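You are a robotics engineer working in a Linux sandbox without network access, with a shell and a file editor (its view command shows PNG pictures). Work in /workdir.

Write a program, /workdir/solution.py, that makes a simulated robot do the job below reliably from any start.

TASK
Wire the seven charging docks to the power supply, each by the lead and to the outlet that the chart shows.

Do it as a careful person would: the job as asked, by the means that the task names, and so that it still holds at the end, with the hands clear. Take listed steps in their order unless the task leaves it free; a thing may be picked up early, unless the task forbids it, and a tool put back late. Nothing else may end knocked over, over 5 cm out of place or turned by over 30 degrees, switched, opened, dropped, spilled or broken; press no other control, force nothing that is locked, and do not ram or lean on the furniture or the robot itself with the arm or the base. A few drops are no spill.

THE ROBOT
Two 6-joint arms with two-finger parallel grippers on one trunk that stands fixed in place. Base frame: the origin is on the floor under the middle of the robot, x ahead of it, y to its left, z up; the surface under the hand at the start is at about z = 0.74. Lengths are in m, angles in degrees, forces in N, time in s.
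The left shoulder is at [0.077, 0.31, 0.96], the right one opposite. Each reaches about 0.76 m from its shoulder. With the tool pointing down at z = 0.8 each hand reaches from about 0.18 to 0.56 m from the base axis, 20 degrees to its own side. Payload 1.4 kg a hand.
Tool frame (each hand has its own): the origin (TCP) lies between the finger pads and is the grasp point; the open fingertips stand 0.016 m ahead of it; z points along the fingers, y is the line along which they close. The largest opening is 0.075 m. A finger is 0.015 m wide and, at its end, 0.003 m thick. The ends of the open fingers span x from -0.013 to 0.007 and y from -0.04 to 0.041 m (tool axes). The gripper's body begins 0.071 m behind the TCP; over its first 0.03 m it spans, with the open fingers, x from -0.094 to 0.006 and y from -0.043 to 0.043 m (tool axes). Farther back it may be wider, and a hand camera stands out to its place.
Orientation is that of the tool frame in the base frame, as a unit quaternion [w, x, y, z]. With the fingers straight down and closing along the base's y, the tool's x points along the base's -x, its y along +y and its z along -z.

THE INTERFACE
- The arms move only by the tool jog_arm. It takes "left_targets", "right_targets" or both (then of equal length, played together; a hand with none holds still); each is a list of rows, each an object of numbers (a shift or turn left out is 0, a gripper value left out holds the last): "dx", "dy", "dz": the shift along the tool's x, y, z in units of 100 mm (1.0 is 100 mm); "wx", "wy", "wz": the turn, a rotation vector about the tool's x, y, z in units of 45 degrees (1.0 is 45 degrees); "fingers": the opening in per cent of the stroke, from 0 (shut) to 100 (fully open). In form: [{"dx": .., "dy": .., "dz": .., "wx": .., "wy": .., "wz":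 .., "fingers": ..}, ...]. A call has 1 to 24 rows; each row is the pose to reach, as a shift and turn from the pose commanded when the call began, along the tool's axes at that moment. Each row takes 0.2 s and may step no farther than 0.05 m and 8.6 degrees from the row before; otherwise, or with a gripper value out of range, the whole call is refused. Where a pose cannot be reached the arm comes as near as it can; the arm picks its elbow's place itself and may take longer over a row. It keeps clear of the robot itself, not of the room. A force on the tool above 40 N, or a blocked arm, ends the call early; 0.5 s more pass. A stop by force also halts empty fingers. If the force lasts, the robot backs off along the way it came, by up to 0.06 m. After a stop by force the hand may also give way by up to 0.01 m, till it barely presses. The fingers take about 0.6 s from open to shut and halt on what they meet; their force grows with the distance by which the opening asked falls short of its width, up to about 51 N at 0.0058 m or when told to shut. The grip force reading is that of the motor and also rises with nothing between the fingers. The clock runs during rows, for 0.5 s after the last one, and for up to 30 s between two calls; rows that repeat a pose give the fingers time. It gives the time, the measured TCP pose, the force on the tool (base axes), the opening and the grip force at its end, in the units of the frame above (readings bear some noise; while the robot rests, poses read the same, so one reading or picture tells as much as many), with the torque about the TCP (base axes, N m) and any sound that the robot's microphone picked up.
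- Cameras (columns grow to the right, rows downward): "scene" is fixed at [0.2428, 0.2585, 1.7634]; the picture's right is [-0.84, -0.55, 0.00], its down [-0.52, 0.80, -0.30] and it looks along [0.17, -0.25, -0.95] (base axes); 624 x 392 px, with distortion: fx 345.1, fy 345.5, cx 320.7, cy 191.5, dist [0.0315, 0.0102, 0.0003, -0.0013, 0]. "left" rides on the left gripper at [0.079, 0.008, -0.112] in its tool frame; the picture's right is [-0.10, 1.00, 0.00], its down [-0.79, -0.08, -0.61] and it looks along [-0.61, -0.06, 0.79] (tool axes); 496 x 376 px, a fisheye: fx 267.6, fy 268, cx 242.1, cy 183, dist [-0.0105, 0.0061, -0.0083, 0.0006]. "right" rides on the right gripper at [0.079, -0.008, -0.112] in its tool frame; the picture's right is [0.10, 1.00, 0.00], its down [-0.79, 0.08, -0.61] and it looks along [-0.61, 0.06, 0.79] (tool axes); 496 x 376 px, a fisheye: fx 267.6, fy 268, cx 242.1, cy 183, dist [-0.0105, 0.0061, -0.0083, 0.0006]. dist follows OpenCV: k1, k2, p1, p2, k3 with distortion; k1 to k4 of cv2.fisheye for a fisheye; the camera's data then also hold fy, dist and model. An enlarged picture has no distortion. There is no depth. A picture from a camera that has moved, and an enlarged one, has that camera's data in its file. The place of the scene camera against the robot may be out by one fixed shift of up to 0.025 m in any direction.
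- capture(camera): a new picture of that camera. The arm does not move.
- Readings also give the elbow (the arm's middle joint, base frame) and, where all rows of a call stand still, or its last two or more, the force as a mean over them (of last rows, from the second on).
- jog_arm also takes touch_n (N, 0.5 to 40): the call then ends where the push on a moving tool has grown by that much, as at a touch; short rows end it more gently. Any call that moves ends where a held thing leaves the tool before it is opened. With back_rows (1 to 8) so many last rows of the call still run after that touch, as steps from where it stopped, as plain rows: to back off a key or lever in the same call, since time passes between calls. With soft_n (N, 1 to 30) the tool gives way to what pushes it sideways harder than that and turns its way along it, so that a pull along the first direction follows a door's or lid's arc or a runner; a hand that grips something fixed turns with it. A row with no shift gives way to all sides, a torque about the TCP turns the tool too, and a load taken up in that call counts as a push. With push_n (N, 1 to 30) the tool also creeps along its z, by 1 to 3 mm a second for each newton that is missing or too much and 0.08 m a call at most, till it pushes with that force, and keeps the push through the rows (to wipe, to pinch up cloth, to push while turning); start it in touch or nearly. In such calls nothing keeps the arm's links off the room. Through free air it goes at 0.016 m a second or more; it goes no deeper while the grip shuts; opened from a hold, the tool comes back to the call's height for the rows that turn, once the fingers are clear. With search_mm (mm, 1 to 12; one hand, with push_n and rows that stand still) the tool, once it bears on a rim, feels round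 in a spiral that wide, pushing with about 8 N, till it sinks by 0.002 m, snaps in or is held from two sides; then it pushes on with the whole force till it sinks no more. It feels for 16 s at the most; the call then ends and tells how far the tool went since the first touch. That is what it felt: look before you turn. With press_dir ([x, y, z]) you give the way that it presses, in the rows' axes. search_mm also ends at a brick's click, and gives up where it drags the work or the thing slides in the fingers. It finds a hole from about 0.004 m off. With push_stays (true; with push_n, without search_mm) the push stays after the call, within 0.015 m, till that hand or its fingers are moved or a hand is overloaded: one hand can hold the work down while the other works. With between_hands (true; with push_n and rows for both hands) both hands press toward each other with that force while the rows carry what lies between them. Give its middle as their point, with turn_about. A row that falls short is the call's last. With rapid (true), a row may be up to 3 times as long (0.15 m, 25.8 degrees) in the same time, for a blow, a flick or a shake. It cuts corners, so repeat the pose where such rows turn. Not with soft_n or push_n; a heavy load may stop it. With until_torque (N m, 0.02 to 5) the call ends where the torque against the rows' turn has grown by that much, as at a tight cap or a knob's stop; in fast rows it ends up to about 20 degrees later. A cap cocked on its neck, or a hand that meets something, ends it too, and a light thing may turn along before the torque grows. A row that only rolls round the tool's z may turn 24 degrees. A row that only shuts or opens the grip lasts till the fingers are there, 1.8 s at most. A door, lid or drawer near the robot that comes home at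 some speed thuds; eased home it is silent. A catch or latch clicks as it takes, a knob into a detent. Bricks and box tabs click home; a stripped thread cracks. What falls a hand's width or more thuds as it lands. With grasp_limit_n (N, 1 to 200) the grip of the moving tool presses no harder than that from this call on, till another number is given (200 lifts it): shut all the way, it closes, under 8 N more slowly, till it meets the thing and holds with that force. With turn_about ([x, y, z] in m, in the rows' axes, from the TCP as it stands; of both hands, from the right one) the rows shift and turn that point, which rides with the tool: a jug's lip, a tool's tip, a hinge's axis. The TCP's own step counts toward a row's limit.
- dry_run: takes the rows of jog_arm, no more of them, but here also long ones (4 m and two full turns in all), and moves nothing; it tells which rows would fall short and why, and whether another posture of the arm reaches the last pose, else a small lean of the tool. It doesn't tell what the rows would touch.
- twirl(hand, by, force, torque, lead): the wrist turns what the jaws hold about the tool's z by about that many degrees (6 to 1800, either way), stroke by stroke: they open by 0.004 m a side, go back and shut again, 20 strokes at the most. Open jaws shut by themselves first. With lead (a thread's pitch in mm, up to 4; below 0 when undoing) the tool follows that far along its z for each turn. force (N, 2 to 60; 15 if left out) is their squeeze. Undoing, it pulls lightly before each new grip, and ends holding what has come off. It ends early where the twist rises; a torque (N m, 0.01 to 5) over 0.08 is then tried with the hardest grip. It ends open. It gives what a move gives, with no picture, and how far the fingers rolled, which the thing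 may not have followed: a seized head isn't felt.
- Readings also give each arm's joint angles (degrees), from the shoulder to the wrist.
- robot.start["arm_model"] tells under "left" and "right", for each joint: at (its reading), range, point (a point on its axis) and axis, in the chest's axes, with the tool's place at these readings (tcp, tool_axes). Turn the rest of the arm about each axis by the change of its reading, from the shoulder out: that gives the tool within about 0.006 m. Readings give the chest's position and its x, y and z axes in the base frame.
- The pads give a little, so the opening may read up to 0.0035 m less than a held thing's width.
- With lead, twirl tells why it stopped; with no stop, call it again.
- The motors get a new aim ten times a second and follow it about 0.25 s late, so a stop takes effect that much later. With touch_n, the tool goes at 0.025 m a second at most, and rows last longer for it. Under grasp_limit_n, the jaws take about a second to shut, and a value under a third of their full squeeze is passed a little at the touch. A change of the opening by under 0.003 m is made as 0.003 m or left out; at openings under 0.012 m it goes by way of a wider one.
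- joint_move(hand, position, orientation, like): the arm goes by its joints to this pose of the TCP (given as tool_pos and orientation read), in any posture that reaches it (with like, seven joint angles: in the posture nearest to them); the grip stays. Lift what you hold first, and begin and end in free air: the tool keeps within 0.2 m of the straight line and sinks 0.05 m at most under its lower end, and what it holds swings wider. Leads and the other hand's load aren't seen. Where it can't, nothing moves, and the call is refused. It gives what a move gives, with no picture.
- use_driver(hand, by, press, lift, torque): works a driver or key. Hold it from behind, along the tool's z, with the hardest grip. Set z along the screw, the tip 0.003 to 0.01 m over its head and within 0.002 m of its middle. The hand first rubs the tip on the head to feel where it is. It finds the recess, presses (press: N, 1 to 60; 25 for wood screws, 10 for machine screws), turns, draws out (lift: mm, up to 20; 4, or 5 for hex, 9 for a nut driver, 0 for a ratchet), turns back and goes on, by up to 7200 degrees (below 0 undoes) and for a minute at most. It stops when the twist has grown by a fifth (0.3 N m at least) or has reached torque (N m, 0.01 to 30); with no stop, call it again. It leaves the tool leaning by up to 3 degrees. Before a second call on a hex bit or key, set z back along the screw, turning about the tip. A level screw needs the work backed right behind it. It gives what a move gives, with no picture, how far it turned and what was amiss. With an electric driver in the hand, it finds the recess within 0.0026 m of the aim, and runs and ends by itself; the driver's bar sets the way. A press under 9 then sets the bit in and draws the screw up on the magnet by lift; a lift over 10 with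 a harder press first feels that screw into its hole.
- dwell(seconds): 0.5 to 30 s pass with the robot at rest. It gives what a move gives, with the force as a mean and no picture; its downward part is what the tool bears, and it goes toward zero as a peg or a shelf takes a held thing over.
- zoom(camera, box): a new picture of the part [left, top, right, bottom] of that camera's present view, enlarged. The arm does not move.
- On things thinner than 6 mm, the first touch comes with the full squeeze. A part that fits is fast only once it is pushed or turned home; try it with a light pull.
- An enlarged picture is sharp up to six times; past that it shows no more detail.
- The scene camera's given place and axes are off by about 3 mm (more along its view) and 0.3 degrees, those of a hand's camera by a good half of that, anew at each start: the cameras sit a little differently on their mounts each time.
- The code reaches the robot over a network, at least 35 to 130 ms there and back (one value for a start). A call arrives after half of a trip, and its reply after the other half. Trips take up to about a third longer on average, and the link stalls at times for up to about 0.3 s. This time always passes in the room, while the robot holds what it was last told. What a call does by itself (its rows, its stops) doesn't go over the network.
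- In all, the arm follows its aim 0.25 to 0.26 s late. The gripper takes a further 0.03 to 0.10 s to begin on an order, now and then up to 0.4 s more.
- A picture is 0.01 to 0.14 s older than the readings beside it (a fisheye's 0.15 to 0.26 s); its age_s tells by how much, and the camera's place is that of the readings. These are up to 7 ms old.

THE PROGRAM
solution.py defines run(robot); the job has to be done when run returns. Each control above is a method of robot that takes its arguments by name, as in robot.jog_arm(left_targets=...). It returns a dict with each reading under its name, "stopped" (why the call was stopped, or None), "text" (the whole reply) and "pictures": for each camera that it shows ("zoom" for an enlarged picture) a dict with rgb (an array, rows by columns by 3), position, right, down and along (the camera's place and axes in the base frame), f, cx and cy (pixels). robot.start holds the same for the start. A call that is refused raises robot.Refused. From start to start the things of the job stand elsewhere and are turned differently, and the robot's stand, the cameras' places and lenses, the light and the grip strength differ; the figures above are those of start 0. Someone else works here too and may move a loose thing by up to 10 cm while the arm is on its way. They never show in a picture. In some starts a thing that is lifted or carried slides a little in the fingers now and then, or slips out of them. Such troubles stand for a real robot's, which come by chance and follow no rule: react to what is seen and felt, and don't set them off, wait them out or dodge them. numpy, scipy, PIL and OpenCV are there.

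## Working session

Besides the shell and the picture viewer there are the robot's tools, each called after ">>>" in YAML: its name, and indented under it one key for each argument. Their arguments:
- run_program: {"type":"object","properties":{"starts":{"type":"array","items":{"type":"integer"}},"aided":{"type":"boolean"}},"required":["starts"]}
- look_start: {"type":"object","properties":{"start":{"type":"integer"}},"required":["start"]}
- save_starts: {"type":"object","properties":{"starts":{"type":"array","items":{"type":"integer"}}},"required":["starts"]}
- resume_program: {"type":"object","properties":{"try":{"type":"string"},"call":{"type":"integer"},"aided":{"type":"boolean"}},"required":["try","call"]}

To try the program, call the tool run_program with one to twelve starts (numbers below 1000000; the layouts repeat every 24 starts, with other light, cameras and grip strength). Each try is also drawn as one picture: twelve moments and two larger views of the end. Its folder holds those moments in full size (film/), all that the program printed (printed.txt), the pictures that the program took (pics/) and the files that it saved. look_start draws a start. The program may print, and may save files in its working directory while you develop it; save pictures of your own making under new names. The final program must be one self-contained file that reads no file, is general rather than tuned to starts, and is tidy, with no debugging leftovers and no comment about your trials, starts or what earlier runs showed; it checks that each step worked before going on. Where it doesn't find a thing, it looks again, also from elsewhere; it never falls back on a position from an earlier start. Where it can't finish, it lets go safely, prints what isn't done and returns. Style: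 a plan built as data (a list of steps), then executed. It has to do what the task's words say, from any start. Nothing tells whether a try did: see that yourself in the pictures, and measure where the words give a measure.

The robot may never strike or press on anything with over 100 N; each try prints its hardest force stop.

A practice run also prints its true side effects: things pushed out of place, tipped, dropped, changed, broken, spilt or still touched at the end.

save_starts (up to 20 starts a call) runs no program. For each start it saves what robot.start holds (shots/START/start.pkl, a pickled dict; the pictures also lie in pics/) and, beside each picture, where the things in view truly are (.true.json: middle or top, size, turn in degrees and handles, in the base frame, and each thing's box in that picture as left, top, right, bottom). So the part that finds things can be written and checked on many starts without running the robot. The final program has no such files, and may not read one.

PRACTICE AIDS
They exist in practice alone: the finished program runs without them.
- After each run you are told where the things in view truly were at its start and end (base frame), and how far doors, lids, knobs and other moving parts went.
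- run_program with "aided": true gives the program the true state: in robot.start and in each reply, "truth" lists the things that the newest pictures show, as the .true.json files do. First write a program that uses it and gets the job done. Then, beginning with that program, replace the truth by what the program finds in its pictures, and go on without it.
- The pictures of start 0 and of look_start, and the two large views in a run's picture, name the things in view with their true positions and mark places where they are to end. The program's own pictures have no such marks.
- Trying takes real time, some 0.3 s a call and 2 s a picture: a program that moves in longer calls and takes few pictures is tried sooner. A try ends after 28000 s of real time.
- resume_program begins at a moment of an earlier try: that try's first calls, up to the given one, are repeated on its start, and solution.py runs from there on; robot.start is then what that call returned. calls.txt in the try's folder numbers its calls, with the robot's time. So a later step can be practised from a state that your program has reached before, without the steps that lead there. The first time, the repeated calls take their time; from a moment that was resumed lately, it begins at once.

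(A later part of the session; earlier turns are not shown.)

```bash
cd /workdir && cat src/c_plugs.py src/d_arm.py
```

```text
# -------------------------------------------------------------------------- seeing the plugs

# A plug's frame lies in the middle of its body, with x toward the barrel.
RADIUS, HALF, BARREL, RELIEF = 7.5 * MM, 14 * MM, 10 * MM, 10 * MM
HUES = {"red": 0, "orange": 23, "yellow": 50, "green": 138, "blue": 220, "purple": 275}
COLOURS = tuple(colour for _, colour, _ in CHART)


def plug_pose(x, y, z, heading, pitch=0.0):
    return pose(turn([0, 0, heading]) @ turn([0, -pitch, 0]), [x, y, z])


def heading_of(T):
    return np.arctan2(T[1, 0], T[0, 0])


def pitch_of(T):
    return np.arcsin(np.clip(T[2, 0], -1, 1))


def table_brightness(view, light, plain):
    """How bright the bare table would be at each pixel."""
    step = 6
    rows, columns = np.mgrid[:light.shape[0]:step, :light.shape[1]:step]
    pixels = np.stack([columns, rows], axis=-1)
    spots = view.on_plane(pixels, 2, TABLE)
    bare = plain[::step, ::step] & (view.rays(pixels)[..., 2] < -0.1) & ~on_station(spots)
    values = light[::step, ::step]
    if bare.sum() < 50:
        return np.full_like(light, np.median(light))
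    ground = np.full_like(values, np.percentile(values[bare], 65))
    for blur, low, high in ((14, 0.55, 1.35), (8, 0.75, 1.2), (6, 0.85, 1.12)):
        weight = (bare & (values > low * ground) & (values < high * ground)).astype(np.float32)
        total, count = (cv2.GaussianBlur(image, (0, 0), blur) for image in (values * weight, weight))
        ground = (total + 0.02 * ground) / (count + 0.02)
    return cv2.resize(ground, light.shape[::-1])


def colour_layers(view):
    """For each lead, an image that falls off at the lead's edge, and a mask of its colour."""
    if not hasattr(view, "layers"):
        rgb = cv2.GaussianBlur(view.rgb, (0, 0), 0.8)
        top = rgb.max(axis=2)
        plain = (top - rgb.min(axis=2) < 0.3 * top) & (top > 60)
        cast = np.median(rgb[plain], axis=0) if plain.sum() > 500 else np.ones(3)
        rgb = (rgb * cast.mean() / cast).astype(np.float32)
        hue, saturation, value = cv2.split(cv2.cvtColor(rgb, cv2.COLOR_RGB2HSV))
        off = np.abs((hue - np.array(list(HUES.values()))[:, None, None] + 180) % 360 - 180)
        chroma = saturation * value
        vivid = (saturation > 0.3) & (chroma > 15)
        view.layers = {}
        for k, colour in enumerate(HUES):
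            own = (off.argmin(axis=0) == k) & (off[k] < 35)
            softened = cv2.GaussianBlur(own.astype(np.float32), (0, 0), 0.7)
            view.layers[colour] = (chroma * np.minimum(1, 2 * softened), own & vivid)
        light = rgb.min(axis=2)
        ground = table_brightness(view, light, saturation < 0.2)
        view.layers["white"] = (light, (light > 1.14 * ground + 2) & (saturation < 0.2))
    return view.layers


def outline(view, plug):
    """Points on the outline of a plug's body, in the plug's frame, with their picture normals."""
    eye = apply(np.linalg.inv(plug), view.camera[:3, 3])
    facing = np.arctan2(eye[2], eye[1])
    spread = np.arccos(min(1.0, RADIUS / np.hypot(eye[1], eye[2])))
    points, tangents = [], []
    for angle in (facing - spread, facing + spread):
        for x in np.linspace(-HALF + 2 * MM, HALF - 2 * MM, 14):
            points.append([x, RADIUS * np.cos(angle), RADIUS * np.sin(angle)])
            tangents.append([1, 0, 0])
    for end in (-1, 1):
        far_rim = end * eye[0] > HALF
        middle, span = (facing + np.pi, np.pi - spread) if far_rim else (facing, spread)
        rim = RADIUS - 0.15 * MM
        for angle in middle + span * np.linspace(-0.85, 0.85, 16):
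            points.append([end * (HALF - 0.5 * MM), rim * np.cos(angle), rim * np.sin(angle)])
            tangents.append([0, -np.sin(angle), np.cos(angle)])
    points, tangents = np.array(points), np.array(tangents)
    pixels = view.project(apply(plug, points))
    along = unit(view.project(apply(plug, points + 0.1 * MM * tangents)) - pixels)
    normals = np.c_[along[:, 1], -along[:, 0]]
    outward = np.sum(normals * (pixels - view.project(plug[:3, 3])), axis=1)
    normals *= np.sign(outward)[:, None]

    # Where the strain relief leaves the body there is no edge to see.
    root, tail = view.project(apply(plug, [[-HALF, 0, 0], [-HALF - 25 * MM, 0, 0]]))
    share = np.clip((pixels - root) @ (tail - root) / np.sum((tail - root) ** 2), 0, 1)
    gap = np.linalg.norm(pixels - root - share[:, None] * (tail - root), axis=1)
    free = gap > 4.2 * MM * view.focal / view.local(plug[:3, 3])[2]
    return points[free], normals[free]


def fit_plug(view, colour, prior, slack, reach=4 * MM):
    """Fits a plug's outline to the picture's edges, within slack (plug axes) of the prior.

    Returns the pose and the share of the outline that lies on an edge.
    """
    layer, plug, slack = colour_layers(view)[colour][0], prior, np.asarray(slack)
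    step, agreement = np.zeros(6), 0.0

    def moved(step):
        return prior @ pose(turn(step[3:]), step[:3])

    for window in reach * np.array([1, 0.7, 0.45, 0.3, 0.2]) + 0.4 * MM:
        points, normals = outline(view, plug)
        pixels, scale = view.project(apply(plug, points)), view.focal / view.local(plug[:3, 3])[2]
        if not (scale > 0 and view.inside(pixels, 2).mean() > 0.7):
            return prior, 0.0
        offsets = np.arange(-np.ceil(window * scale) - 2, np.ceil(window * scale) + 2.1, 0.5)
        profile = sample(layer, pixels[:, None] + normals[:, None] * offsets[:, None])
        fall = -ndimage.gaussian_filter1d(profile, max(1.5, 0.25 * MM * scale), axis=1, order=1)
        favoured = fall * np.exp(-0.5 * (offsets / (window * scale)) ** 2)
        each, at = np.arange(len(points)), 1 + favoured[:, 1:-1].argmax(axis=1)
        strength = fall[each, at]
        edge = offsets[at] + 0.5 * peak_offset(fall[each, at - 1], strength, fall[each, at + 1])
        trust = np.clip(strength / max(0.5 * np.percentile(strength, 75), 1.0), 0, 1)
        trust *= view.inside(pixels, 2)
        found = pixels + normals * edge[:, None]

        def misses(step):
            return np.sum((view.project(apply(moved(step), points)) - found) * normals, axis=1)

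        noise = max(0.5, 0.15 * window * scale)
        for _ in range(4):
            miss = misses(step)
            slope = np.array([misses(step + 1e-5 * e) - miss for e in np.eye(6)]).T / 1e-5
            weight = trust ** 2 / noise ** 2 / (1 + (miss / noise) ** 2) / 4
            normal = slope.T @ (slope * weight[:, None]) + np.diag(slack ** -2.0)
            step = step - np.linalg.solve(normal, slope.T @ (weight * miss) + step / slack ** 2)
        plug = moved(step)
        agreement = np.mean((np.abs(misses(step)) < max(1.0, 0.4 * MM * scale)) & (trust > 0.4))
    return plug, agreement


def likeness(view, mask, plugs):
    """How well each of several plug poses explains a colour mask: about 1 at best."""
    plugs = np.asarray(plugs)
    axis, middle = plugs[:, None, :3, 0], plugs[:, None, :3, 3]
    sight = unit(middle - view.camera[:3, 3])
    across = unit(np.cross(axis, sight))
    overhang = RADIUS * np.abs(np.sum(axis * sight, -1)) / np.linalg.norm(np.cross(axis, sight), axis=-1)

    def share(xs, ys, beyond=0):
        x, y = (grid.ravel() * MM for grid in np.meshgrid(xs, ys))
        x = x + beyond * overhang
        return sample(mask, view.project(middle + axis * x[..., None] + across * y[:, None])).mean(axis=1)

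    body = share([-12, -6, 0, 6, 12], [-5, 0, 5])
    flanks = share([-10, -3, 3, 10], [-10, 10])
    nose = share([17, 21], [-3, 0, 3], 1)
    tail = share([-17, -20, -23], [0], -1)
    shoulders = share([-18, -22], [-6.5, 6.5], -1)
    return 0.8 * body + 0.2 * tail - 0.6 * flanks - 0.4 * nose - 0.3 * shoulders


def find_plugs(view, colour, area):
    """The plugs of one colour that lie in an area (x0, x1, y0, y1): (pose, agreement) each."""
    level = TABLE + RADIUS
    xs, ys = np.arange(area[0], area[1], MM), np.arange(area[2], area[3], MM)
    ground = np.stack(np.broadcast_arrays(xs[:, None], ys, level), axis=-1)
    pixels = view.project(ground)
    mask = colour_layers(view)[colour][1].astype(np.float32)
    flat = (sample(mask, pixels) > 0.5) & view.inside(pixels)
    depth = cv2.GaussianBlur(ndimage.distance_transform_edt(flat).astype(np.float32), (0, 0), 1.5)
    peaks = (depth == ndimage.maximum_filter(depth, size=11)) & (depth > 3.3) & (depth < 14)
    slack = np.r_[10 * MM, 10 * MM, 2.5 * MM, 1e-6, 6 * DEG, 20 * DEG]
    plugs = []
    for x, y, _ in ground[peaks][np.argsort(-depth[peaks])][:8]:
        if any(np.hypot(*(plug[:2, 3] - (x, y))) < 12 * MM for plug, _ in plugs):
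            continue
        trials = np.array([shifted(plug, plug[:3, 0] * along + plug[:3, 1] * aside)
                           for plug in (plug_pose(x, y, level, h * DEG) for h in range(0, 360, 10))
                           for along in np.arange(-12, 13, 3) * MM for aside in (-2 * MM, 0, 2 * MM)])
        scores = likeness(view, mask, trials)
        if scores.max() > 0.5:
            plug, agreement = fit_plug(view, colour, trials[scores.argmax()], slack, 3 * MM)
            if agreement > 0.5 and all(np.linalg.norm(plug[:3, 3] - p[:3, 3]) > 11 * MM for p, _ in plugs):
                plugs.append((plug, agreement))
    return plugs


# ----------------------------------------------------------------------------------- the arms

JOINTS = [0, 1, 3, 4, 5, 6]  # the readings hold a third joint that does not exist
STROKE = 75 * MM


class Arm:
    """One arm with its camera. It moves to true poses in the station frame.

    The true pose is base @ chain(joints + offsets), with the base, the joints' offsets and the
    camera's mount learned from every picture that shows the station.
    """

    def __init__(self, robot, name):
        self.robot, self.name = robot, name
        self.side = 1 if name == "left" else -1
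        start = robot.start
        model = start["arm_model"][name]
        chest = pose(squared_up(np.array(start["chest axes"]).T), start["chest position"])
        self.zero = np.array(model["at"])[JOINTS] * DEG
        self.limits = np.array(model["range"])[JOINTS].T * DEG
        self.pivots = apply(chest, np.array(model["point"])[JOINTS])
        self.axes = unit(np.array(model["axis"])[JOINTS] @ chest[:3, :3].T)
        self.home = chest @ pose(squared_up(np.array(model["tool_axes"]).T), model["tcp"])
        self.lens = start["pictures"][name]
        self.mount = np.linalg.inv(self.home) @ camera_pose(self.lens)
        self.errors = np.zeros(18)
        self.sightings = []
        self.friction = np.array([[0.45, 0.95, 0.75, 0.7, 0.68, 0.5]] * 2) * DEG
        self.joints = self.zero
        self.read(start)
        self.command = self.chain(self.joints)[0]

    # Kinematics.

    def chain(self, joints):
        """The tool's pose in the base frame at these joint angles, and its Jacobian."""
        T, axes, pivots = np.eye(4), [], []
        for axis, pivot, angle in zip(self.axes, self.pivots, joints - self.zero):
            axes.append(T[:3, :3] @ axis)
            pivots.append(apply(T, pivot))
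            R = turn(axis * angle)
            T = T @ pose(R, pivot - R @ pivot)
        T = T @ self.home
        return T, np.vstack([np.cross(axes, T[:3, 3] - np.array(pivots)).T, np.transpose(axes)])

    def solve(self, T, joints):
        """The joint angles for a pose in the base frame, and whether they reach it."""
        for _ in range(30):
            reached, jacobian = self.chain(joints)
            error = difference(T, reached)
            if np.abs(error).max() < 1e-5:
                return joints, True
            step = np.linalg.solve(jacobian.T @ jacobian + 1e-5 * np.eye(6), jacobian.T @ error)
            joints = np.clip(joints + step * min(1, 0.5 / np.abs(step).max()), *self.limits)
        return joints, False

    def true_poses(self, joints, errors):
        """The true poses of the tool and of the camera."""
        tool = pose(turn(errors[3:6]), errors[:3]) @ self.chain(joints + errors[6:12])[0]
        return tool, tool @ pose(turn(errors[15:]), errors[12:15]) @ self.mount

    @property
    def base(self):
        return pose(turn(self.errors[3:6]), self.errors[:3])

    @property
    def tool(self):
        return self.true_poses(self.joints, self.errors)[0]

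    @property
    def camera(self):
        return self.true_poses(self.joints, self.errors)[1]

    def joints_for(self, T, near=None):
        offsets = self.errors[6:12]
        near = self.joints if near is None else near
        joints, reached = self.solve(np.linalg.inv(self.base) @ T, near + offsets)
        return joints - offsets, reached

    def ease(self, T):
        """How far the joints stay from their limits at a true pose; below 0 if out of reach."""
        joints, reached = self.joints_for(T, np.array([0, 35, 100, 25, 90, 0]) * DEG)
        low, high = joints - self.limits[0], self.limits[1] - joints
        low[2] -= 22 * DEG
        return min(low.min(), high.min()) if reached else -1.0

    # Readings and calibration.

    def read(self, reply):
        w, x, y, z = reply[f"{self.name}_orientation"]
        T = pose(Rotation.from_quat([x, y, z, w]).as_matrix(), reply[f"{self.name}_tool_pos"])
        self.joints = self.solve(T, np.array(reply[f"{self.name}_joint angles"])[JOINTS] * DEG)[0]
        self.width = reply[f"{self.name}_width"]
        self.reply = reply

    def learn(self, camera, information):
        """Takes in one more true camera pose, measured at the present joint angles."""
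        floor = np.diag(np.r_[[0.4 * MM] * 3, [0.13 * DEG] * 3] ** 2)
        spread = np.linalg.inv(information + np.diag([1e2] * 3 + [1e1] * 3)) + floor
        self.sightings.append((self.joints, camera, np.linalg.cholesky(np.linalg.inv(spread)).T))
        scale = np.r_[[1.0] * 3, 1 * DEG, 1 * DEG, 20 * DEG, 0.2 * DEG, [0.8 * DEG] * 2,
                      [3 * DEG] * 3, [1.5 * MM] * 3, [0.2 * DEG] * 3]

        def misfit(errors):
            return np.array([weight @ difference(seen, self.true_poses(joints, errors)[1])
                             for joints, seen, weight in self.sightings[-40:] + self.sightings[:-40][:10]])

        for _ in range(3 if len(self.sightings) < 4 else 1):
            miss = misfit(self.errors)
            slope = np.array([(misfit(self.errors + 1e-6 * e) - miss).ravel() for e in np.eye(18)]).T / 1e-6
            size = np.linalg.norm(miss, axis=1)
            weight = np.repeat(1 / (1 + (size / (8 + 2 * np.median(size))) ** 2), 6)
            if len(self.sightings) < 8:
                weight[:] = 1
            normal = slope.T @ (slope * weight[:, None]) + np.diag(scale ** -2)
            pull = slope.T @ (weight * miss.ravel()) + self.errors / scale ** 2
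            self.errors = self.errors - np.linalg.solve(normal, pull)

    def look(self, points=None, box=None):
        """An enlarged picture round these points of the station frame, or of this box."""
        if box is None:
            local = apply(np.linalg.inv(self.camera), points)
            radial = np.maximum(np.hypot(local[:, 0], local[:, 1]), 1e-9)
            bent = np.arctan2(radial, local[:, 2]) / radial * self.lens["f"]
            pixels = local[:, :2] * bent[:, None] + (self.lens["cx"], self.lens["cy"])
            size = np.array(self.lens["rgb"].shape[1::-1])
            low, high = (np.clip(corner, 0, size) for corner in (pixels.min(axis=0), pixels.max(axis=0)))
            half = np.maximum((high - low) / 2, 40)
            middle = np.clip((low + high) / 2, half, size - half)
            box = np.r_[middle - half, middle + half]
        reply = self.robot.zoom(camera=self.name, box=[int(round(side)) for side in box])
        picture = reply["pictures"]["zoom"]
        self.joints = self.solve(camera_pose(picture) @ np.linalg.inv(self.mount), self.joints)[0]
        return View(picture, self.camera)

    # Motion.

    def send(self, commands, opening=None, **options):
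        """Plays commanded poses (base frame) as rows. Returns why it stopped early, or None."""
        steps, last = [], self.command
        for T in commands:
            gap = difference(T, last)
            count = int(max(np.linalg.norm(gap[:3]) / 0.045, np.linalg.norm(gap[3:]) / (8 * DEG))) + 1
            steps += [nudged(last, gap * (k + 1) / count) for k in range(count)]
            last = T
        for first in range(0, len(steps), 24):
            rows = []
            for T in steps[first:first + 24]:
                local = np.linalg.inv(self.command) @ T
                values = np.r_[local[:3, 3] / 0.1, turn_vector(local[:3, :3]) / (45 * DEG)]
                rows.append(dict(zip(("dx", "dy", "dz", "wx", "wy", "wz"), map(float, values))))
                if opening is not None:
                    rows[-1]["fingers"] = float(100 * opening / STROKE)
            self.read(self.robot.jog_arm(**{f"{self.name}_targets": rows}, **options))
            self.command = T
            if self.reply["stopped"]:
                self.command = self.chain(self.joints)[0]
                return self.reply["stopped"]
        return None

    def track(self, path, free=True, **options):
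        """Follows a path of joint angles, leading each joint by the lag its friction causes."""
        commands, last, way = [], self.joints, np.zeros(6)
        for joints in path:
            moving = np.abs(joints - last) > 0.04 * DEG
            way = np.where(moving, np.sign(joints - last), way)
            last = np.where(moving, joints, last)
            aim = joints + way * np.where(way > 0, *self.friction)
            commands.append(self.chain(aim)[0])
        stopped = self.send(commands, **options)
        if free and not stopped:
            for j in np.flatnonzero(way):
                lag = np.clip(way[j] * (aim[j] - self.joints[j]), 0.1 * DEG, 1.8 * DEG)
                self.friction[int(way[j] < 0), j] += 0.35 * (lag - self.friction[int(way[j] < 0), j])
        return stopped

    def move(self, *targets, pace=30 * MM, **options):
        """Goes along straight lines through true poses, pace metres a row, and ends gently."""
        path, last, joints = [], self.tool, self.joints
        for target in targets:
            gap = difference(target, last)
            count = int(max(np.linalg.norm(gap[:3]) / pace, np.linalg.norm(gap[3:]) / (6 * DEG))) + 1
            shares = list(np.arange(1, count + 1) / count)
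            if target is targets[-1] and count > 1:
                shares[-1:] = [1 - 0.45 / count, 1 - 0.12 / count, 1]
            for share in shares:
                joints, reached = self.joints_for(nudged(last, gap * share), joints)
                path.append(joints)
            if not reached:
                raise Trouble(f"the {self.name} arm does not reach there")
            last = target
        return self.track(path, **options)

    def trim(self, target, point, tolerance, tries=5):
        """Brings a point of the tool within tolerance (per station axis) of its place at target.

        The wrist does the fine part, since the big joints stick and then jump.
        """
        goal = apply(target, point)
        for _ in range(tries):
            tool = self.tool
            error = np.r_[goal - apply(tool, point), difference(target, tool)[3:]]
            allowed = np.r_[tolerance, [2 * DEG] * 3]
            if np.all(np.abs(error) < allowed):
                return True
            jacobian = self.chain(self.joints + self.errors[6:12])[1]
            linear, angular = self.base[:3, :3] @ jacobian[:3], self.base[:3, :3] @ jacobian[3:]
            linear = linear + np.cross(angular.T, tool[:3, :3] @ point).T
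            slope = np.vstack([linear, angular]) / allowed[:, None]
            options = []
            for joints in ([3, 4], [0, 3, 4, 5], [0, 2, 3, 4, 5], [0, 1, 3, 4, 5], range(6)):
                step = np.zeros(6)
                step[joints] = np.linalg.lstsq(slope[:, joints], error / allowed, rcond=None)[0]
                options.append((np.abs(slope @ step - error / allowed).max() > 0.7, len(options), step))
            step = options[-1][2] if min(options)[0] else min(options)[2]
            self.track([self.joints + step])
        return False

    def grip(self, opening, **options):
        return self.send([self.command] * 2, opening, **options)
```

```bash
cd /workdir && cat src/e_cell.py dev/exp1.py dev/build.sh dev/tail_rec.py dev/mont.py dev/lib0.py dev/t8.py
```

```text
# ------------------------------------------------------------------- getting to know the place

TILT = 30 * DEG
WIDE = (95, 20, 395, 320)  # a part of the hand camera's picture round the fingers


def box_round(middle, reach):
    return np.asarray(middle) + np.array(list(np.ndindex(2, 2, 2))) * 2 * np.asarray(reach) - reach


def take_bearings(arm, view):
    """Places a view by the sockets it shows and teaches the arm. Returns whether that worked."""
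    prior = view.camera
    if len(arm.sightings) < 5:
        result = recognise_station(view)
    else:
        holes, result = find_holes(view), None
        slack = np.r_[[2 * MM] * 3, [0.6 * DEG] * 3]
        for tolerance in (0.025, 0.008, 0.003):
            which, pixels = pair_up(view, holes, tolerance * view.focal) if len(holes) else ([], [])
            result = fit_camera(view, HOLES[which], pixels, prior, slack) if len(which) >= 2 else None
        view.placed = result is not None
    if result is None:
        view.camera = prior
        return False
    if len(arm.sightings) == 0:
        arm.errors[:3] = view.camera[:3, 3] - prior[:3, 3]
    arm.learn(view.camera, result[1])
    return True


def park(arm):
    """Lifts a hand out of the other one's way, beside its own shoulder."""
    rest = arm.base @ tool_pose([0.30, arm.side * 0.36, 1.0], 0)
    if np.linalg.norm(arm.tool[:3, 3] - rest[:3, 3]) > 30 * MM:
        lifted = shifted(arm.tool, [0, 0, max(0, rest[2, 3] - 0.1 - arm.tool[2, 3])])
        arm.move(lifted, rest, pace=45 * MM)


def calibrate(arm):
    """Finds the station and looks at it from several postures to learn the arm's errors."""
    for x, y, z in ((0.36, 0.08, 0.92), (0.36, -0.03, 0.92), (0.33, 0.2, 0.92), (0.3, 0.08, 0.95)):
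        arm.move(tool_pose([x, arm.side * y, z], 25 * DEG), pace=45 * MM)
        if take_bearings(arm, arm.look(box=WIDE)):
            break
    else:
        raise Trouble(f"the {arm.name} hand does not find the power supply")
    for x, y, z, tilt, heading in ((-90, 0, 110, 35, -15), (-70, 60, 80, 20, 10), (-80, 150, 90, 35, -15),
                                   (-90, 200, 130, 20, -35), (-130, 120, 150, 10, 0), (-70, 90, 90, 35, 0),
                                   (-60, 20, 80, 30, 0)):
        target = tool_pose(np.array([x, arm.side * y, z]) * MM, tilt * DEG, arm.side * heading * DEG)
        if arm.ease(target) > 0:
            arm.move(target, pace=40 * MM)
            take_bearings(arm, arm.look(box=WIDE))
    if len(arm.sightings) < 5:
        raise Trouble(f"the {arm.name} hand sees too little of the station")


def held_prior():
    return np.linalg.inv(tool_pose([0,0,0],TILT))@pose(position=[0.007,0,-0.0105])
def run(robot):
    R, L = Arm(robot,'right'), Arm(robot,'left')
    park(L); calibrate(R); arm=R
    say(R.errors*np.r_[[1000]*3,[57.3]*9,[1000]*3,[57.3]*3], R.friction/DEG)
    arm.move(tool_pose([-0.11,0,0.13],15*DEG))
    v=arm.look(box_round([-0.08,0,TABLE],[0.08,0.13,0]))
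    P=find_plugs(v,'green',(-0.25,0,-0.3,0.3)); say([(p[:3,3]*1000,heading_of(p)/DEG,a) for p,a in P])
    for (plug,_),sock in zip(P,['outlet 4','scrubber dock']):
        def grasp(plug): return tool_pose(np.r_[(plug[:3,3]-0.007*plug[:3,0])[:2],TABLE+0.0172],TILT,heading_of(plug))
        G=grasp(plug)
        arm.move(shifted(G,[0,0,0.08]),shifted(G,[0,0,0.03]),opening=0.026)
        v=arm.look(box_round(plug[:3,3],[0.03,0.035,0.02]))
        plug,a=fit_plug(v,'green',plug,np.r_[10 * MM, 10 * MM, 2.5 * MM, 1e-6, 6 * DEG, 20 * DEG]); say('close',plug[:3,3]*1000,heading_of(plug)/DEG,pitch_of(plug)/DEG,a)
        G=grasp(plug)
        say('trim',arm.trim(shifted(G,[0,0,0.03]),np.zeros(3),np.array([1.5,1,5])*MM), difference(arm.tool,G)*np.r_[[1000]*3,[57.3]*3])
        arm.move(shifted(G,[0,0,-0.002]),pace=0.008,free=False); say('down',difference(arm.tool,G)*np.r_[[1000]*3,[57.3]*3],arm.reply['right_wrist_force'])
        v=arm.look(box_round(plug[:3,3],[0.025,0.025,0.02]))
        arm.grip(0); say('grip',arm.width,arm.reply['right_finger_force'],arm.reply['stopped'])
        arm.move(shifted(arm.tool,[0,0,0.06]),pace=0.015)
        v=arm.look(box_round((arm.tool@held_prior())[:3,3],[0.02,0.02,0.015]))
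        p,a=fit_plug(v,'green',arm.tool@held_prior(),np.r_[5*MM,2*MM,4*MM,1e-6,8*DEG,3*DEG])
        H=np.linalg.inv(arm.tool)@p; say('held',difference(tool_pose([0,0,0],TILT)@H,np.eye(4))*np.r_[[1000]*3,[57.3]*3],a,arm.width)
        S=SOCKETS[sock]
        def at(gap): return pose(position=S-[HALF+BARREL+gap,0,0])@np.linalg.inv(H)
        tip=apply(H,[HALF+BARREL,0,0])
        def err(): return (apply(arm.tool,tip)-S)*1000, difference(arm.tool@H,np.eye(4))[3:]/DEG
        arm.move(shifted(at(0.04),[0,0,0.04]),at(0.035),at(0.012),pace=0.02); say('pre',err())
        v=arm.look(box_round(S,[0.01,0.06,0.04])); c0=v.camera; ok=take_bearings(arm,v); say('bear',ok,difference(v.camera,c0)*np.r_[[1000]*3,[57.3]*3])
        p,a=fit_plug(v,'green',arm.tool@H,np.r_[3*MM,2*MM,2*MM,1e-6,4*DEG,3*DEG]); say('seen',(apply(p,[HALF+BARREL,0,0])-S)*1000,a, err())
        arm.move(at(0.004),pace=0.004); say('near',err())
        say('trim',arm.trim(at(0.004),tip,np.array([2,.6,.6])*MM),err())
        v=arm.look(box_round(S,[0.01,0.06,0.04]))
        d=arm.tool[:3,:3].T@[1,0,0]
        t0=arm.reply['time_s']
        st=arm.send([arm.command]*5,push_n=15,search_mm=4,press_dir=[float(x) for x in d]); say('push',st,err(),arm.reply['time_s']-t0)
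        print('\n'.join(l for l in arm.reply['text'].split('\n') if not l.startswith('left') and not l.startswith('chest')))
        v=arm.look(box_round(S,[0.01,0.06,0.04])); take_bearings(arm,v)
        p,a=fit_plug(v,'green',arm.tool@H,np.r_[3*MM,2*MM,2*MM,1e-6,4*DEG,3*DEG]); say('seen',(apply(p,[HALF+BARREL,0,0])-S)*1000,a, err())
        arm.command=arm.chain(arm.joints)[0]
        arm.grip(0.022); say('open',err(),arm.reply['right_wrist_force'])
        arm.move(shifted(arm.tool,[-0.01,0,0.03]),pace=0.008)
        v=arm.look(box_round(S,[0.01,0.06,0.04])); take_bearings(arm,v)
        p,a=fit_plug(v,'green',pose(position=S-[HALF,0,0]),np.r_[5*MM,1*MM,1*MM,1e-6,4*DEG,3*DEG]); say('after',(apply(p,[HALF+BARREL,0,0])-S)*1000,a)
        arm.move(shifted(arm.tool,[-0.02,0,0.05]))
        robot.capture(camera='scene')
#!/bin/bash
cd /workdir
cat src/[a-e]_*.py $1 dev/tail_rec.py > solution.py
python3 -m py_compile solution.py


# ---- development recorder
import pickle as _pickle, time as _time, traceback as _tb
np.set_printoptions(suppress=True, precision=2, linewidth=170)
_LOG = {"calls": [], "views": []}
class _Rec:
    def __init__(s, robot):
        s.r = robot; s.start = robot.start; s.Refused = robot.Refused
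    def __getattr__(s, n):
        def f(**k):
            t = _time.time()
            r = getattr(s.r, n)(**k)
            _LOG["calls"].append((n, k, {a: b for a, b in r.items() if a != "pictures"}, _time.time() - t))
            return r
        return f
_look = Arm.look
def _rec_look(self, *a, **k):
    v = _look(self, *a, **k)
    import sys
    d = dict(hand=self.name, camera0=v.camera.copy(), tool=self.tool, focal=v.focal, centre=v.centre, n=len(_LOG["calls"]), width=self.width,
             tag="/".join(sys._getframe(i).f_code.co_name for i in (3, 2, 1)), view=v)
    for old in _LOG["views"][-8:-7]:
        if "view" in old: old["camera"] = old.pop("view").camera
    _LOG["views"].append(d)
    return v
Arm.look = _rec_look
def say(*a):
    print(f"[c{len(_LOG['calls'])} v{len(_LOG['views']) - 1}]", *a)
_run = run
def run(robot):
    t = _time.time()
    try:
        _run(_Rec(robot))
    finally:
        for d in _LOG["views"]:
            if "view" in d: d["camera"] = d.pop("view").camera
        _pickle.dump(_LOG, open("log.pkl", "wb"))
        print("real time", round(_time.time() - t), "in calls", round(sum(c[3] for c in _LOG["calls"])))
import sys,cv2,numpy as np,glob
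def mont(files,out,cols=4,rot=True,scale=1.0):
    ims=[]
    for f in files:
        im=cv2.imread(f) if isinstance(f,str) else f
        if rot and im.shape[1]==496: im=im[::-1,::-1].copy()
        if scale!=1: im=cv2.resize(im,None,fx=scale,fy=scale,interpolation=cv2.INTER_AREA)
        if isinstance(f,str): cv2.putText(im,f.split('/')[-1][:-4],(5,15),0,0.5,(0,255,255),1)
        ims.append(im)
    h=max(i.shape[0] for i in ims); w=max(i.shape[1] for i in ims)
    cols=min(cols,len(ims)); rows=(len(ims)+cols-1)//cols
    o=np.zeros((rows*h,cols*w,3),np.uint8)
    for k,i in enumerate(ims): o[k//cols*h:k//cols*h+i.shape[0],k%cols*w:k%cols*w+i.shape[1]]=i
    cv2.imwrite(out,o)
if __name__=='__main__':
    mont(sys.argv[3:],sys.argv[1],int(sys.argv[2]))
import numpy as np, os, time, pickle
from scipy.spatial.transform import Rotation as Rot

def tool_R(tilt, yaw, roll=0):
    R0 = np.diag([-1., 1., -1.])
    return Rot.from_euler('z', yaw, degrees=True).as_matrix() @ Rot.from_euler('x', roll, degrees=True).as_matrix() @ Rot.from_euler('y', -tilt, degrees=True).as_matrix() @ R0
def quat(R):
    x, y, z, w = Rot.from_matrix(R).as_quat()
    return [float(w), float(x), float(y), float(z)]
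def mat(q):
    return Rot.from_quat([q[1], q[2], q[3], q[0]]).as_matrix()
class Rec:
    def __init__(s, robot):
        s.r = robot; s.log = [('start', {}, robot.start)]; s.start = robot.start; s.Refused = robot.Refused
    def __getattr__(s, n):
        def f(**k):
            r = getattr(s.r, n)(**k)
            s.log.append((n, k, r))
            return r
        return f
    def save(s):
        pickle.dump(s.log, open('log.pkl', 'wb'))

J = [0, 1, 3, 4, 5, 6]
def pose(R, p):
    T = np.eye(4); T[:3, :3] = R; T[:3, 3] = p; return T
def ortho(R):
    u, _, v = np.linalg.svd(R); return u @ v
class Kin:
    def __init__(s, start, hand):
        m = start['arm_model'][hand]
        s.at = np.radians(np.array(m['at'])[J]); s.lim = np.radians(np.array(m['range'])[J])
        c = np.array([0, 0, 0.96])
        s.pt = np.array(m['point'])[J] + c
        s.ax = np.array(m['axis'])[J]; s.ax /= np.linalg.norm(s.ax, axis=1)[:, None]
        s.T0 = pose(ortho(np.array(m['tool_axes']).T), np.array(m['tcp']) + c)
    def fk(s, q, jac=False):
        T = np.eye(4); A = []; P = []
        Rs = Rot.from_rotvec(s.ax * (q - s.at)[:, None]).as_matrix()
        for R, a, p in zip(Rs, s.ax, s.pt):
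            A.append(T[:3, :3] @ a); P.append(T[:3, :3] @ p + T[:3, 3])
            T = T @ pose(R, p - R @ p)
        T = T @ s.T0
        if not jac: return T
        A = np.array(A)
        return T, np.vstack([np.cross(A, T[:3, 3] - np.array(P)).T, A.T])
    def ik(s, T, q):
        q = np.array(q, float)
        for _ in range(40):
            F, Jm = s.fk(q, True)
            e = np.r_[T[:3, 3] - F[:3, 3], Rot.from_matrix(T[:3, :3] @ F[:3, :3].T).as_rotvec()]
            if np.abs(e).max() < 1e-7: break
            d = np.linalg.solve(Jm.T @ Jm + 1e-6 * np.eye(6), Jm.T @ e)
            q = np.clip(q + d * min(1, 0.4 / np.abs(d).max()), s.lim[:, 0], s.lim[:, 1])
        return q, np.abs(e).max()
def rpose(r, h): return pose(mat(r[h + '_orientation']), r[h + '_tool_pos'])
def rq(r, h): return np.radians(np.array(r[h + '_joint angles'])[J])
def row(T0, T, **k):
    D = np.linalg.inv(T0) @ T
    d = D[:3, 3] * 10; w = Rot.from_matrix(D[:3, :3]).as_rotvec() / (np.pi / 4)
    return dict(dx=float(d[0]), dy=float(d[1]), dz=float(d[2]), wx=float(w[0]), wy=float(w[1]), wz=float(w[2]), **k)
import sys; sys.path.insert(0,'/workdir/dev')
from lib0 import *
np.set_printoptions(suppress=True,precision=2,linewidth=170)
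L=pickle.load(open('runs/008_start16/log.pkl','rb'))
st=pickle.load(open('shots/16/start.pkl','rb')); K=Kin(st,'right')
Tc=K.T0.copy(); D=[];W=[];JJ=[]
for i,(n,k,r,_) in enumerate(L['calls'][:34]):
    if n=='jog_arm' and 'right_targets' in k:
        w=k['right_targets'][-1]
        Tc=Tc@pose(Rot.from_rotvec(np.array([w['wx'],w['wy'],w['wz']])*np.pi/4).as_matrix(),np.array([w['dx'],w['dy'],w['dz']])/10)
        q=K.ik(rpose(r,'right'),rq(r,'right'))[0]; e=K.ik(Tc,q)[0]-q
        wr=np.r_[r['right_wrist_force'],r['right_wrist_torque']]; Jm=K.fk(q,True)[1]
        print(i,np.degrees(e),wr,-Jm.T@wr, -np.linalg.solve(Jm.T,e*[80,80,80,10,10,10]))
        D.append(e);W.append(wr);JJ.append(Jm)
for i in (34,62):
    r=L['calls'][i][2]; Jm=K.fk(rq(r,'right'),True)[1]; print(-Jm.T@np.r_[r['right_wrist_force'],r['right_wrist_torque']])
```

```bash
cd /workdir && ls runs/008_start16 runs/008_start16/pics && cat runs/008_start16/printed.txt | head -80 && cat runs/008_start16/calls.txt | head -50
```

```text
runs/008_start16:
calls.txt
film
film.png
log.pkl
pics
printed.txt
solution.py

runs/008_start16/pics:
000_left.json
000_left.png
000_right.json
000_right.png
000_scene.json
000_scene.png
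004_zoom.json
004_zoom.png
006_zoom.json
006_zoom.png
009_zoom.json
009_zoom.png
011_zoom.json
011_zoom.png
014_zoom.json
014_zoom.png
016_zoom.json
016_zoom.png
019_zoom.json
019_zoom.png
021_zoom.json
021_zoom.png
023_zoom.json
023_zoom.png
026_zoom.json
026_zoom.png
031_zoom.json
031_zoom.png
035_zoom.json
035_zoom.png
038_zoom.json
038_zoom.png
041_zoom.json
041_zoom.png
044_zoom.json
044_zoom.png
047_zoom.json
047_zoom.png
050_scene.json
050_scene.png
052_zoom.json
052_zoom.png
060_zoom.json
060_zoom.png
064_zoom.json
064_zoom.png
066_zoom.json
066_zoom.png
074_zoom.json
074_zoom.png
077_zoom.json
077_zoom.png
080_zoom.json
080_zoom.png
082_scene.json
082_scene.png
[c17 v7] [-480.77  107.28 -767.07   -0.4    -0.85    0.49    0.     -0.51    1.28   -1.64   -1.25    1.24   -0.58    0.84   -3.42    0.4     0.13   -0.01] [[0.48 1.   0.93 1.07 0.92 0.79]
 [0.42 0.94 1.17 1.29 0.72 0.95]]
[c19 v8] [(array([-70.57, -21.91, -17.8 ]), np.float64(22.962630701992605), np.float64(1.0)), (array([-88.35,  21.18, -17.94]), np.float64(22.747391563206516), np.float64(1.0))]
[c21 v9] close [-64.41 -22.74 -17.53] 22.53868526802998 2.3704814835462424 1.0
[c24 v9] trim True [ 0.35 -0.12 30.32 -0.24 -0.65  0.22]
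[c25 v9] down [-0.04  0.03  1.96  0.04 -0.08  0.07] [-1.0, 0.3, 9.3]
[c27 v10] grip 0.0134 60.3 None
[c29 v11] held [  5.04   0.51 -10.81  -0.    -1.81   0.22] 0.6666666666666666 0.0134
[c30 v11] pre (array([-13.84,   0.87,  -0.42]), array([0.21, 0.71, 0.38]))
[c31 v12] bear True [ 0.5   0.8  -0.92  0.12  0.18  0.23]
[c31 v12] seen [-13.4    2.27  -1.43] 0.7037037037037037 (array([-14.19,   1.25,  -0.61]), array([0.22, 0.73, 0.44]))
[c32 v12] near (array([-6.36, -0.38, -0.42]), array([-0.29,  0.29,  0.16]))
[c33 v12] trim True (array([-5.42, -0.12,  0.22]), array([-0.26,  0.04,  0.06]))
[c35 v13] push None (array([ 5.65, -2.44, -8.76]), array([-4.21, 10.8 ,  1.49])) 19.699999999999996
time_s: 61.9
right_tool_pos: [0.4722, -0.1241, 0.769]
right_orientation: [0.141, -0.025, 0.989, -0.045]
right_wrist_force: [-12.7, -3.4, 11.3]
right_mean force: [-15.07, -3.82, 4.18]
right_wrist_torque: [0.26, -0.47, 0.05]
right_width: 0.0133
right_finger_force: 60.2
right_joint angles: [25.3, 47.7, 0.0, 85.9, 33.5, 101.1, 21.1]
right_elbow: [0.255, -0.2079, 1.1381]
right joints allow a turn about the tool's z of: [90.0, -140.0]
the right tool went since the first touch: [0.0018, -0.0006, 0.0007]
[c36 v14] seen [  2.71  -2.73 -10.45] 0.6666666666666666 (array([ 3.94, -2.69, -7.67]), array([-4.17, 10.87,  1.55]))
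[c37 v14] open (array([ 4.1 , -4.71, -8.05]), array([-4.4 , 11.01,  1.25])) [-12.9, -4.4, 12.1]
[c39 v15] after [ 4.01 -0.76 -0.93] 0.09259259259259259
[c43 v16] close [-84.2   21.13 -17.41] 22.594854172854607 0.8297616770204287 0.09259259259259259
[c48 v16] trim False [ 42.87  20.25  22.78   6.03 -11.82  -0.94]
[c49 v16] down [ 68.63  37.39  15.49   8.72 -16.68  -0.99] [0.1, 0.4, -0.2]
[c51 v17] grip 0.0 42.5 None
[c53 v18] held [  7.04  -0.05 -10.43  -0.    -0.07  -0.01] 0.0 0.0
[c54 v18] pre (array([-15.32,   2.59,   3.88]), array([0.46, 0.2 , 0.58]))
[c55 v19] bear False [0. 0. 0. 0. 0. 0.]
[c55 v19] seen [-15.87   2.77   4.62] 0.0 (array([-15.92,   2.91,   4.59]), array([0.5 , 0.2 , 0.56]))
[c56 v19] near (array([-4.92,  0.07,  4.87]), array([ 0.47, -0.18,  0.11]))
[c61 v19] trim False (array([-4.08,  1.78,  0.27]), array([ 1.05, -1.  ,  0.64]))
[c63 v20] push None (array([19.38,  0.51,  4.7 ]), array([ 2.47, 10.43,  3.8 ])) 20.10000000000001
time_s: 109.2
right_tool_pos: [0.5597, -0.1247, 0.8361]
right_orientation: [0.16, -0.03, 0.986, 0.018]
right_wrist_force: [-13.4, 3.3, -0.5]
right_mean force: [-16.61, -3.03, 4.96]
right_wrist_torque: [-0.11, -0.04, -0.01]
right_width: 0.0
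right_finger_force: 42.8
right_joint angles: [19.2, 57.7, 0.0, 51.3, 52.7, 93.4, 15.1]
right_elbow: [0.2901, -0.2199, 1.1009]
right joints allow a turn about the tool's z of: [100.0, -130.0]
the right tool went since the first touch: [0.0002, -0.0011, 0.0024]
stops so far: 1, the hardest at 40 N
[c64 v21] seen [19.19  0.43  5.01] 0.0 (array([19.14,  0.32,  4.92]), array([ 2.72, 10.48,  3.9 ]))
[c65 v21] open (array([18.22,  9.27,  5.85]), array([ 4.58, 10.58,  4.75])) [-5.5, 6.1, 1.4]
[c67 v22] after [ 9.62  0.   -0.03] 0.0
real time 107 in calls 99
1 2.8 s jog_arm
2 5.0 s jog_arm
3 5.1 s zoom
4 7.5 s jog_arm
5 7.6 s zoom
6 10.2 s jog_arm
7 10.3 s zoom
8 13.4 s jog_arm
9 13.5 s zoom
10 16.2 s jog_arm
11 16.4 s zoom
12 19.1 s jog_arm
13 19.2 s zoom
14 21.6 s jog_arm
15 21.7 s zoom
16 23.4 s jog_arm
17 23.5 s zoom
18 25.3 s jog_arm
19 25.4 s zoom
20 28.1 s jog_arm
21 28.2 s zoom
22 29.2 s jog_arm
23 30.0 s jog_arm
24 30.8 s jog_arm
25 32.8 s jog_arm
26 32.9 s zoom
27 34.1 s jog_arm
28 36.1 s jog_arm
29 36.2 s zoom
30 39.2 s jog_arm
31 39.3 s zoom
32 41.3 s jog_arm
33 42.2 s jog_arm
34 42.3 s zoom
35 61.9 s jog_arm
36 62.0 s zoom
37 63.5 s jog_arm
38 65.3 s jog_arm
39 65.5 s zoom
40 67.3 s jog_arm
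41 67.4 s capture
42 69.8 s jog_arm
43 69.9 s zoom
44 70.8 s jog_arm
45 71.7 s jog_arm
46 72.5 s jog_arm
47 73.4 s jog_arm
48 74.2 s jog_arm
49 76.2 s jog_arm
50 76.3 s zoom
```

View /workdir/start0/pics/000_scene.png

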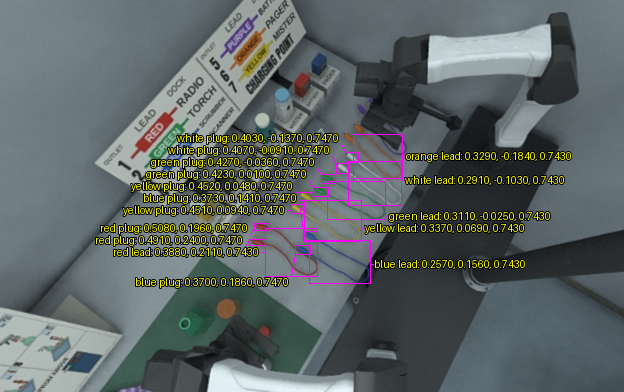

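```bash
cd /workdir && python3 dev/mont.py v/a.png 3 runs/008_start16/pics/0{23,26,31,35,38,41}_zoom.png
```

```text
(no output)
```

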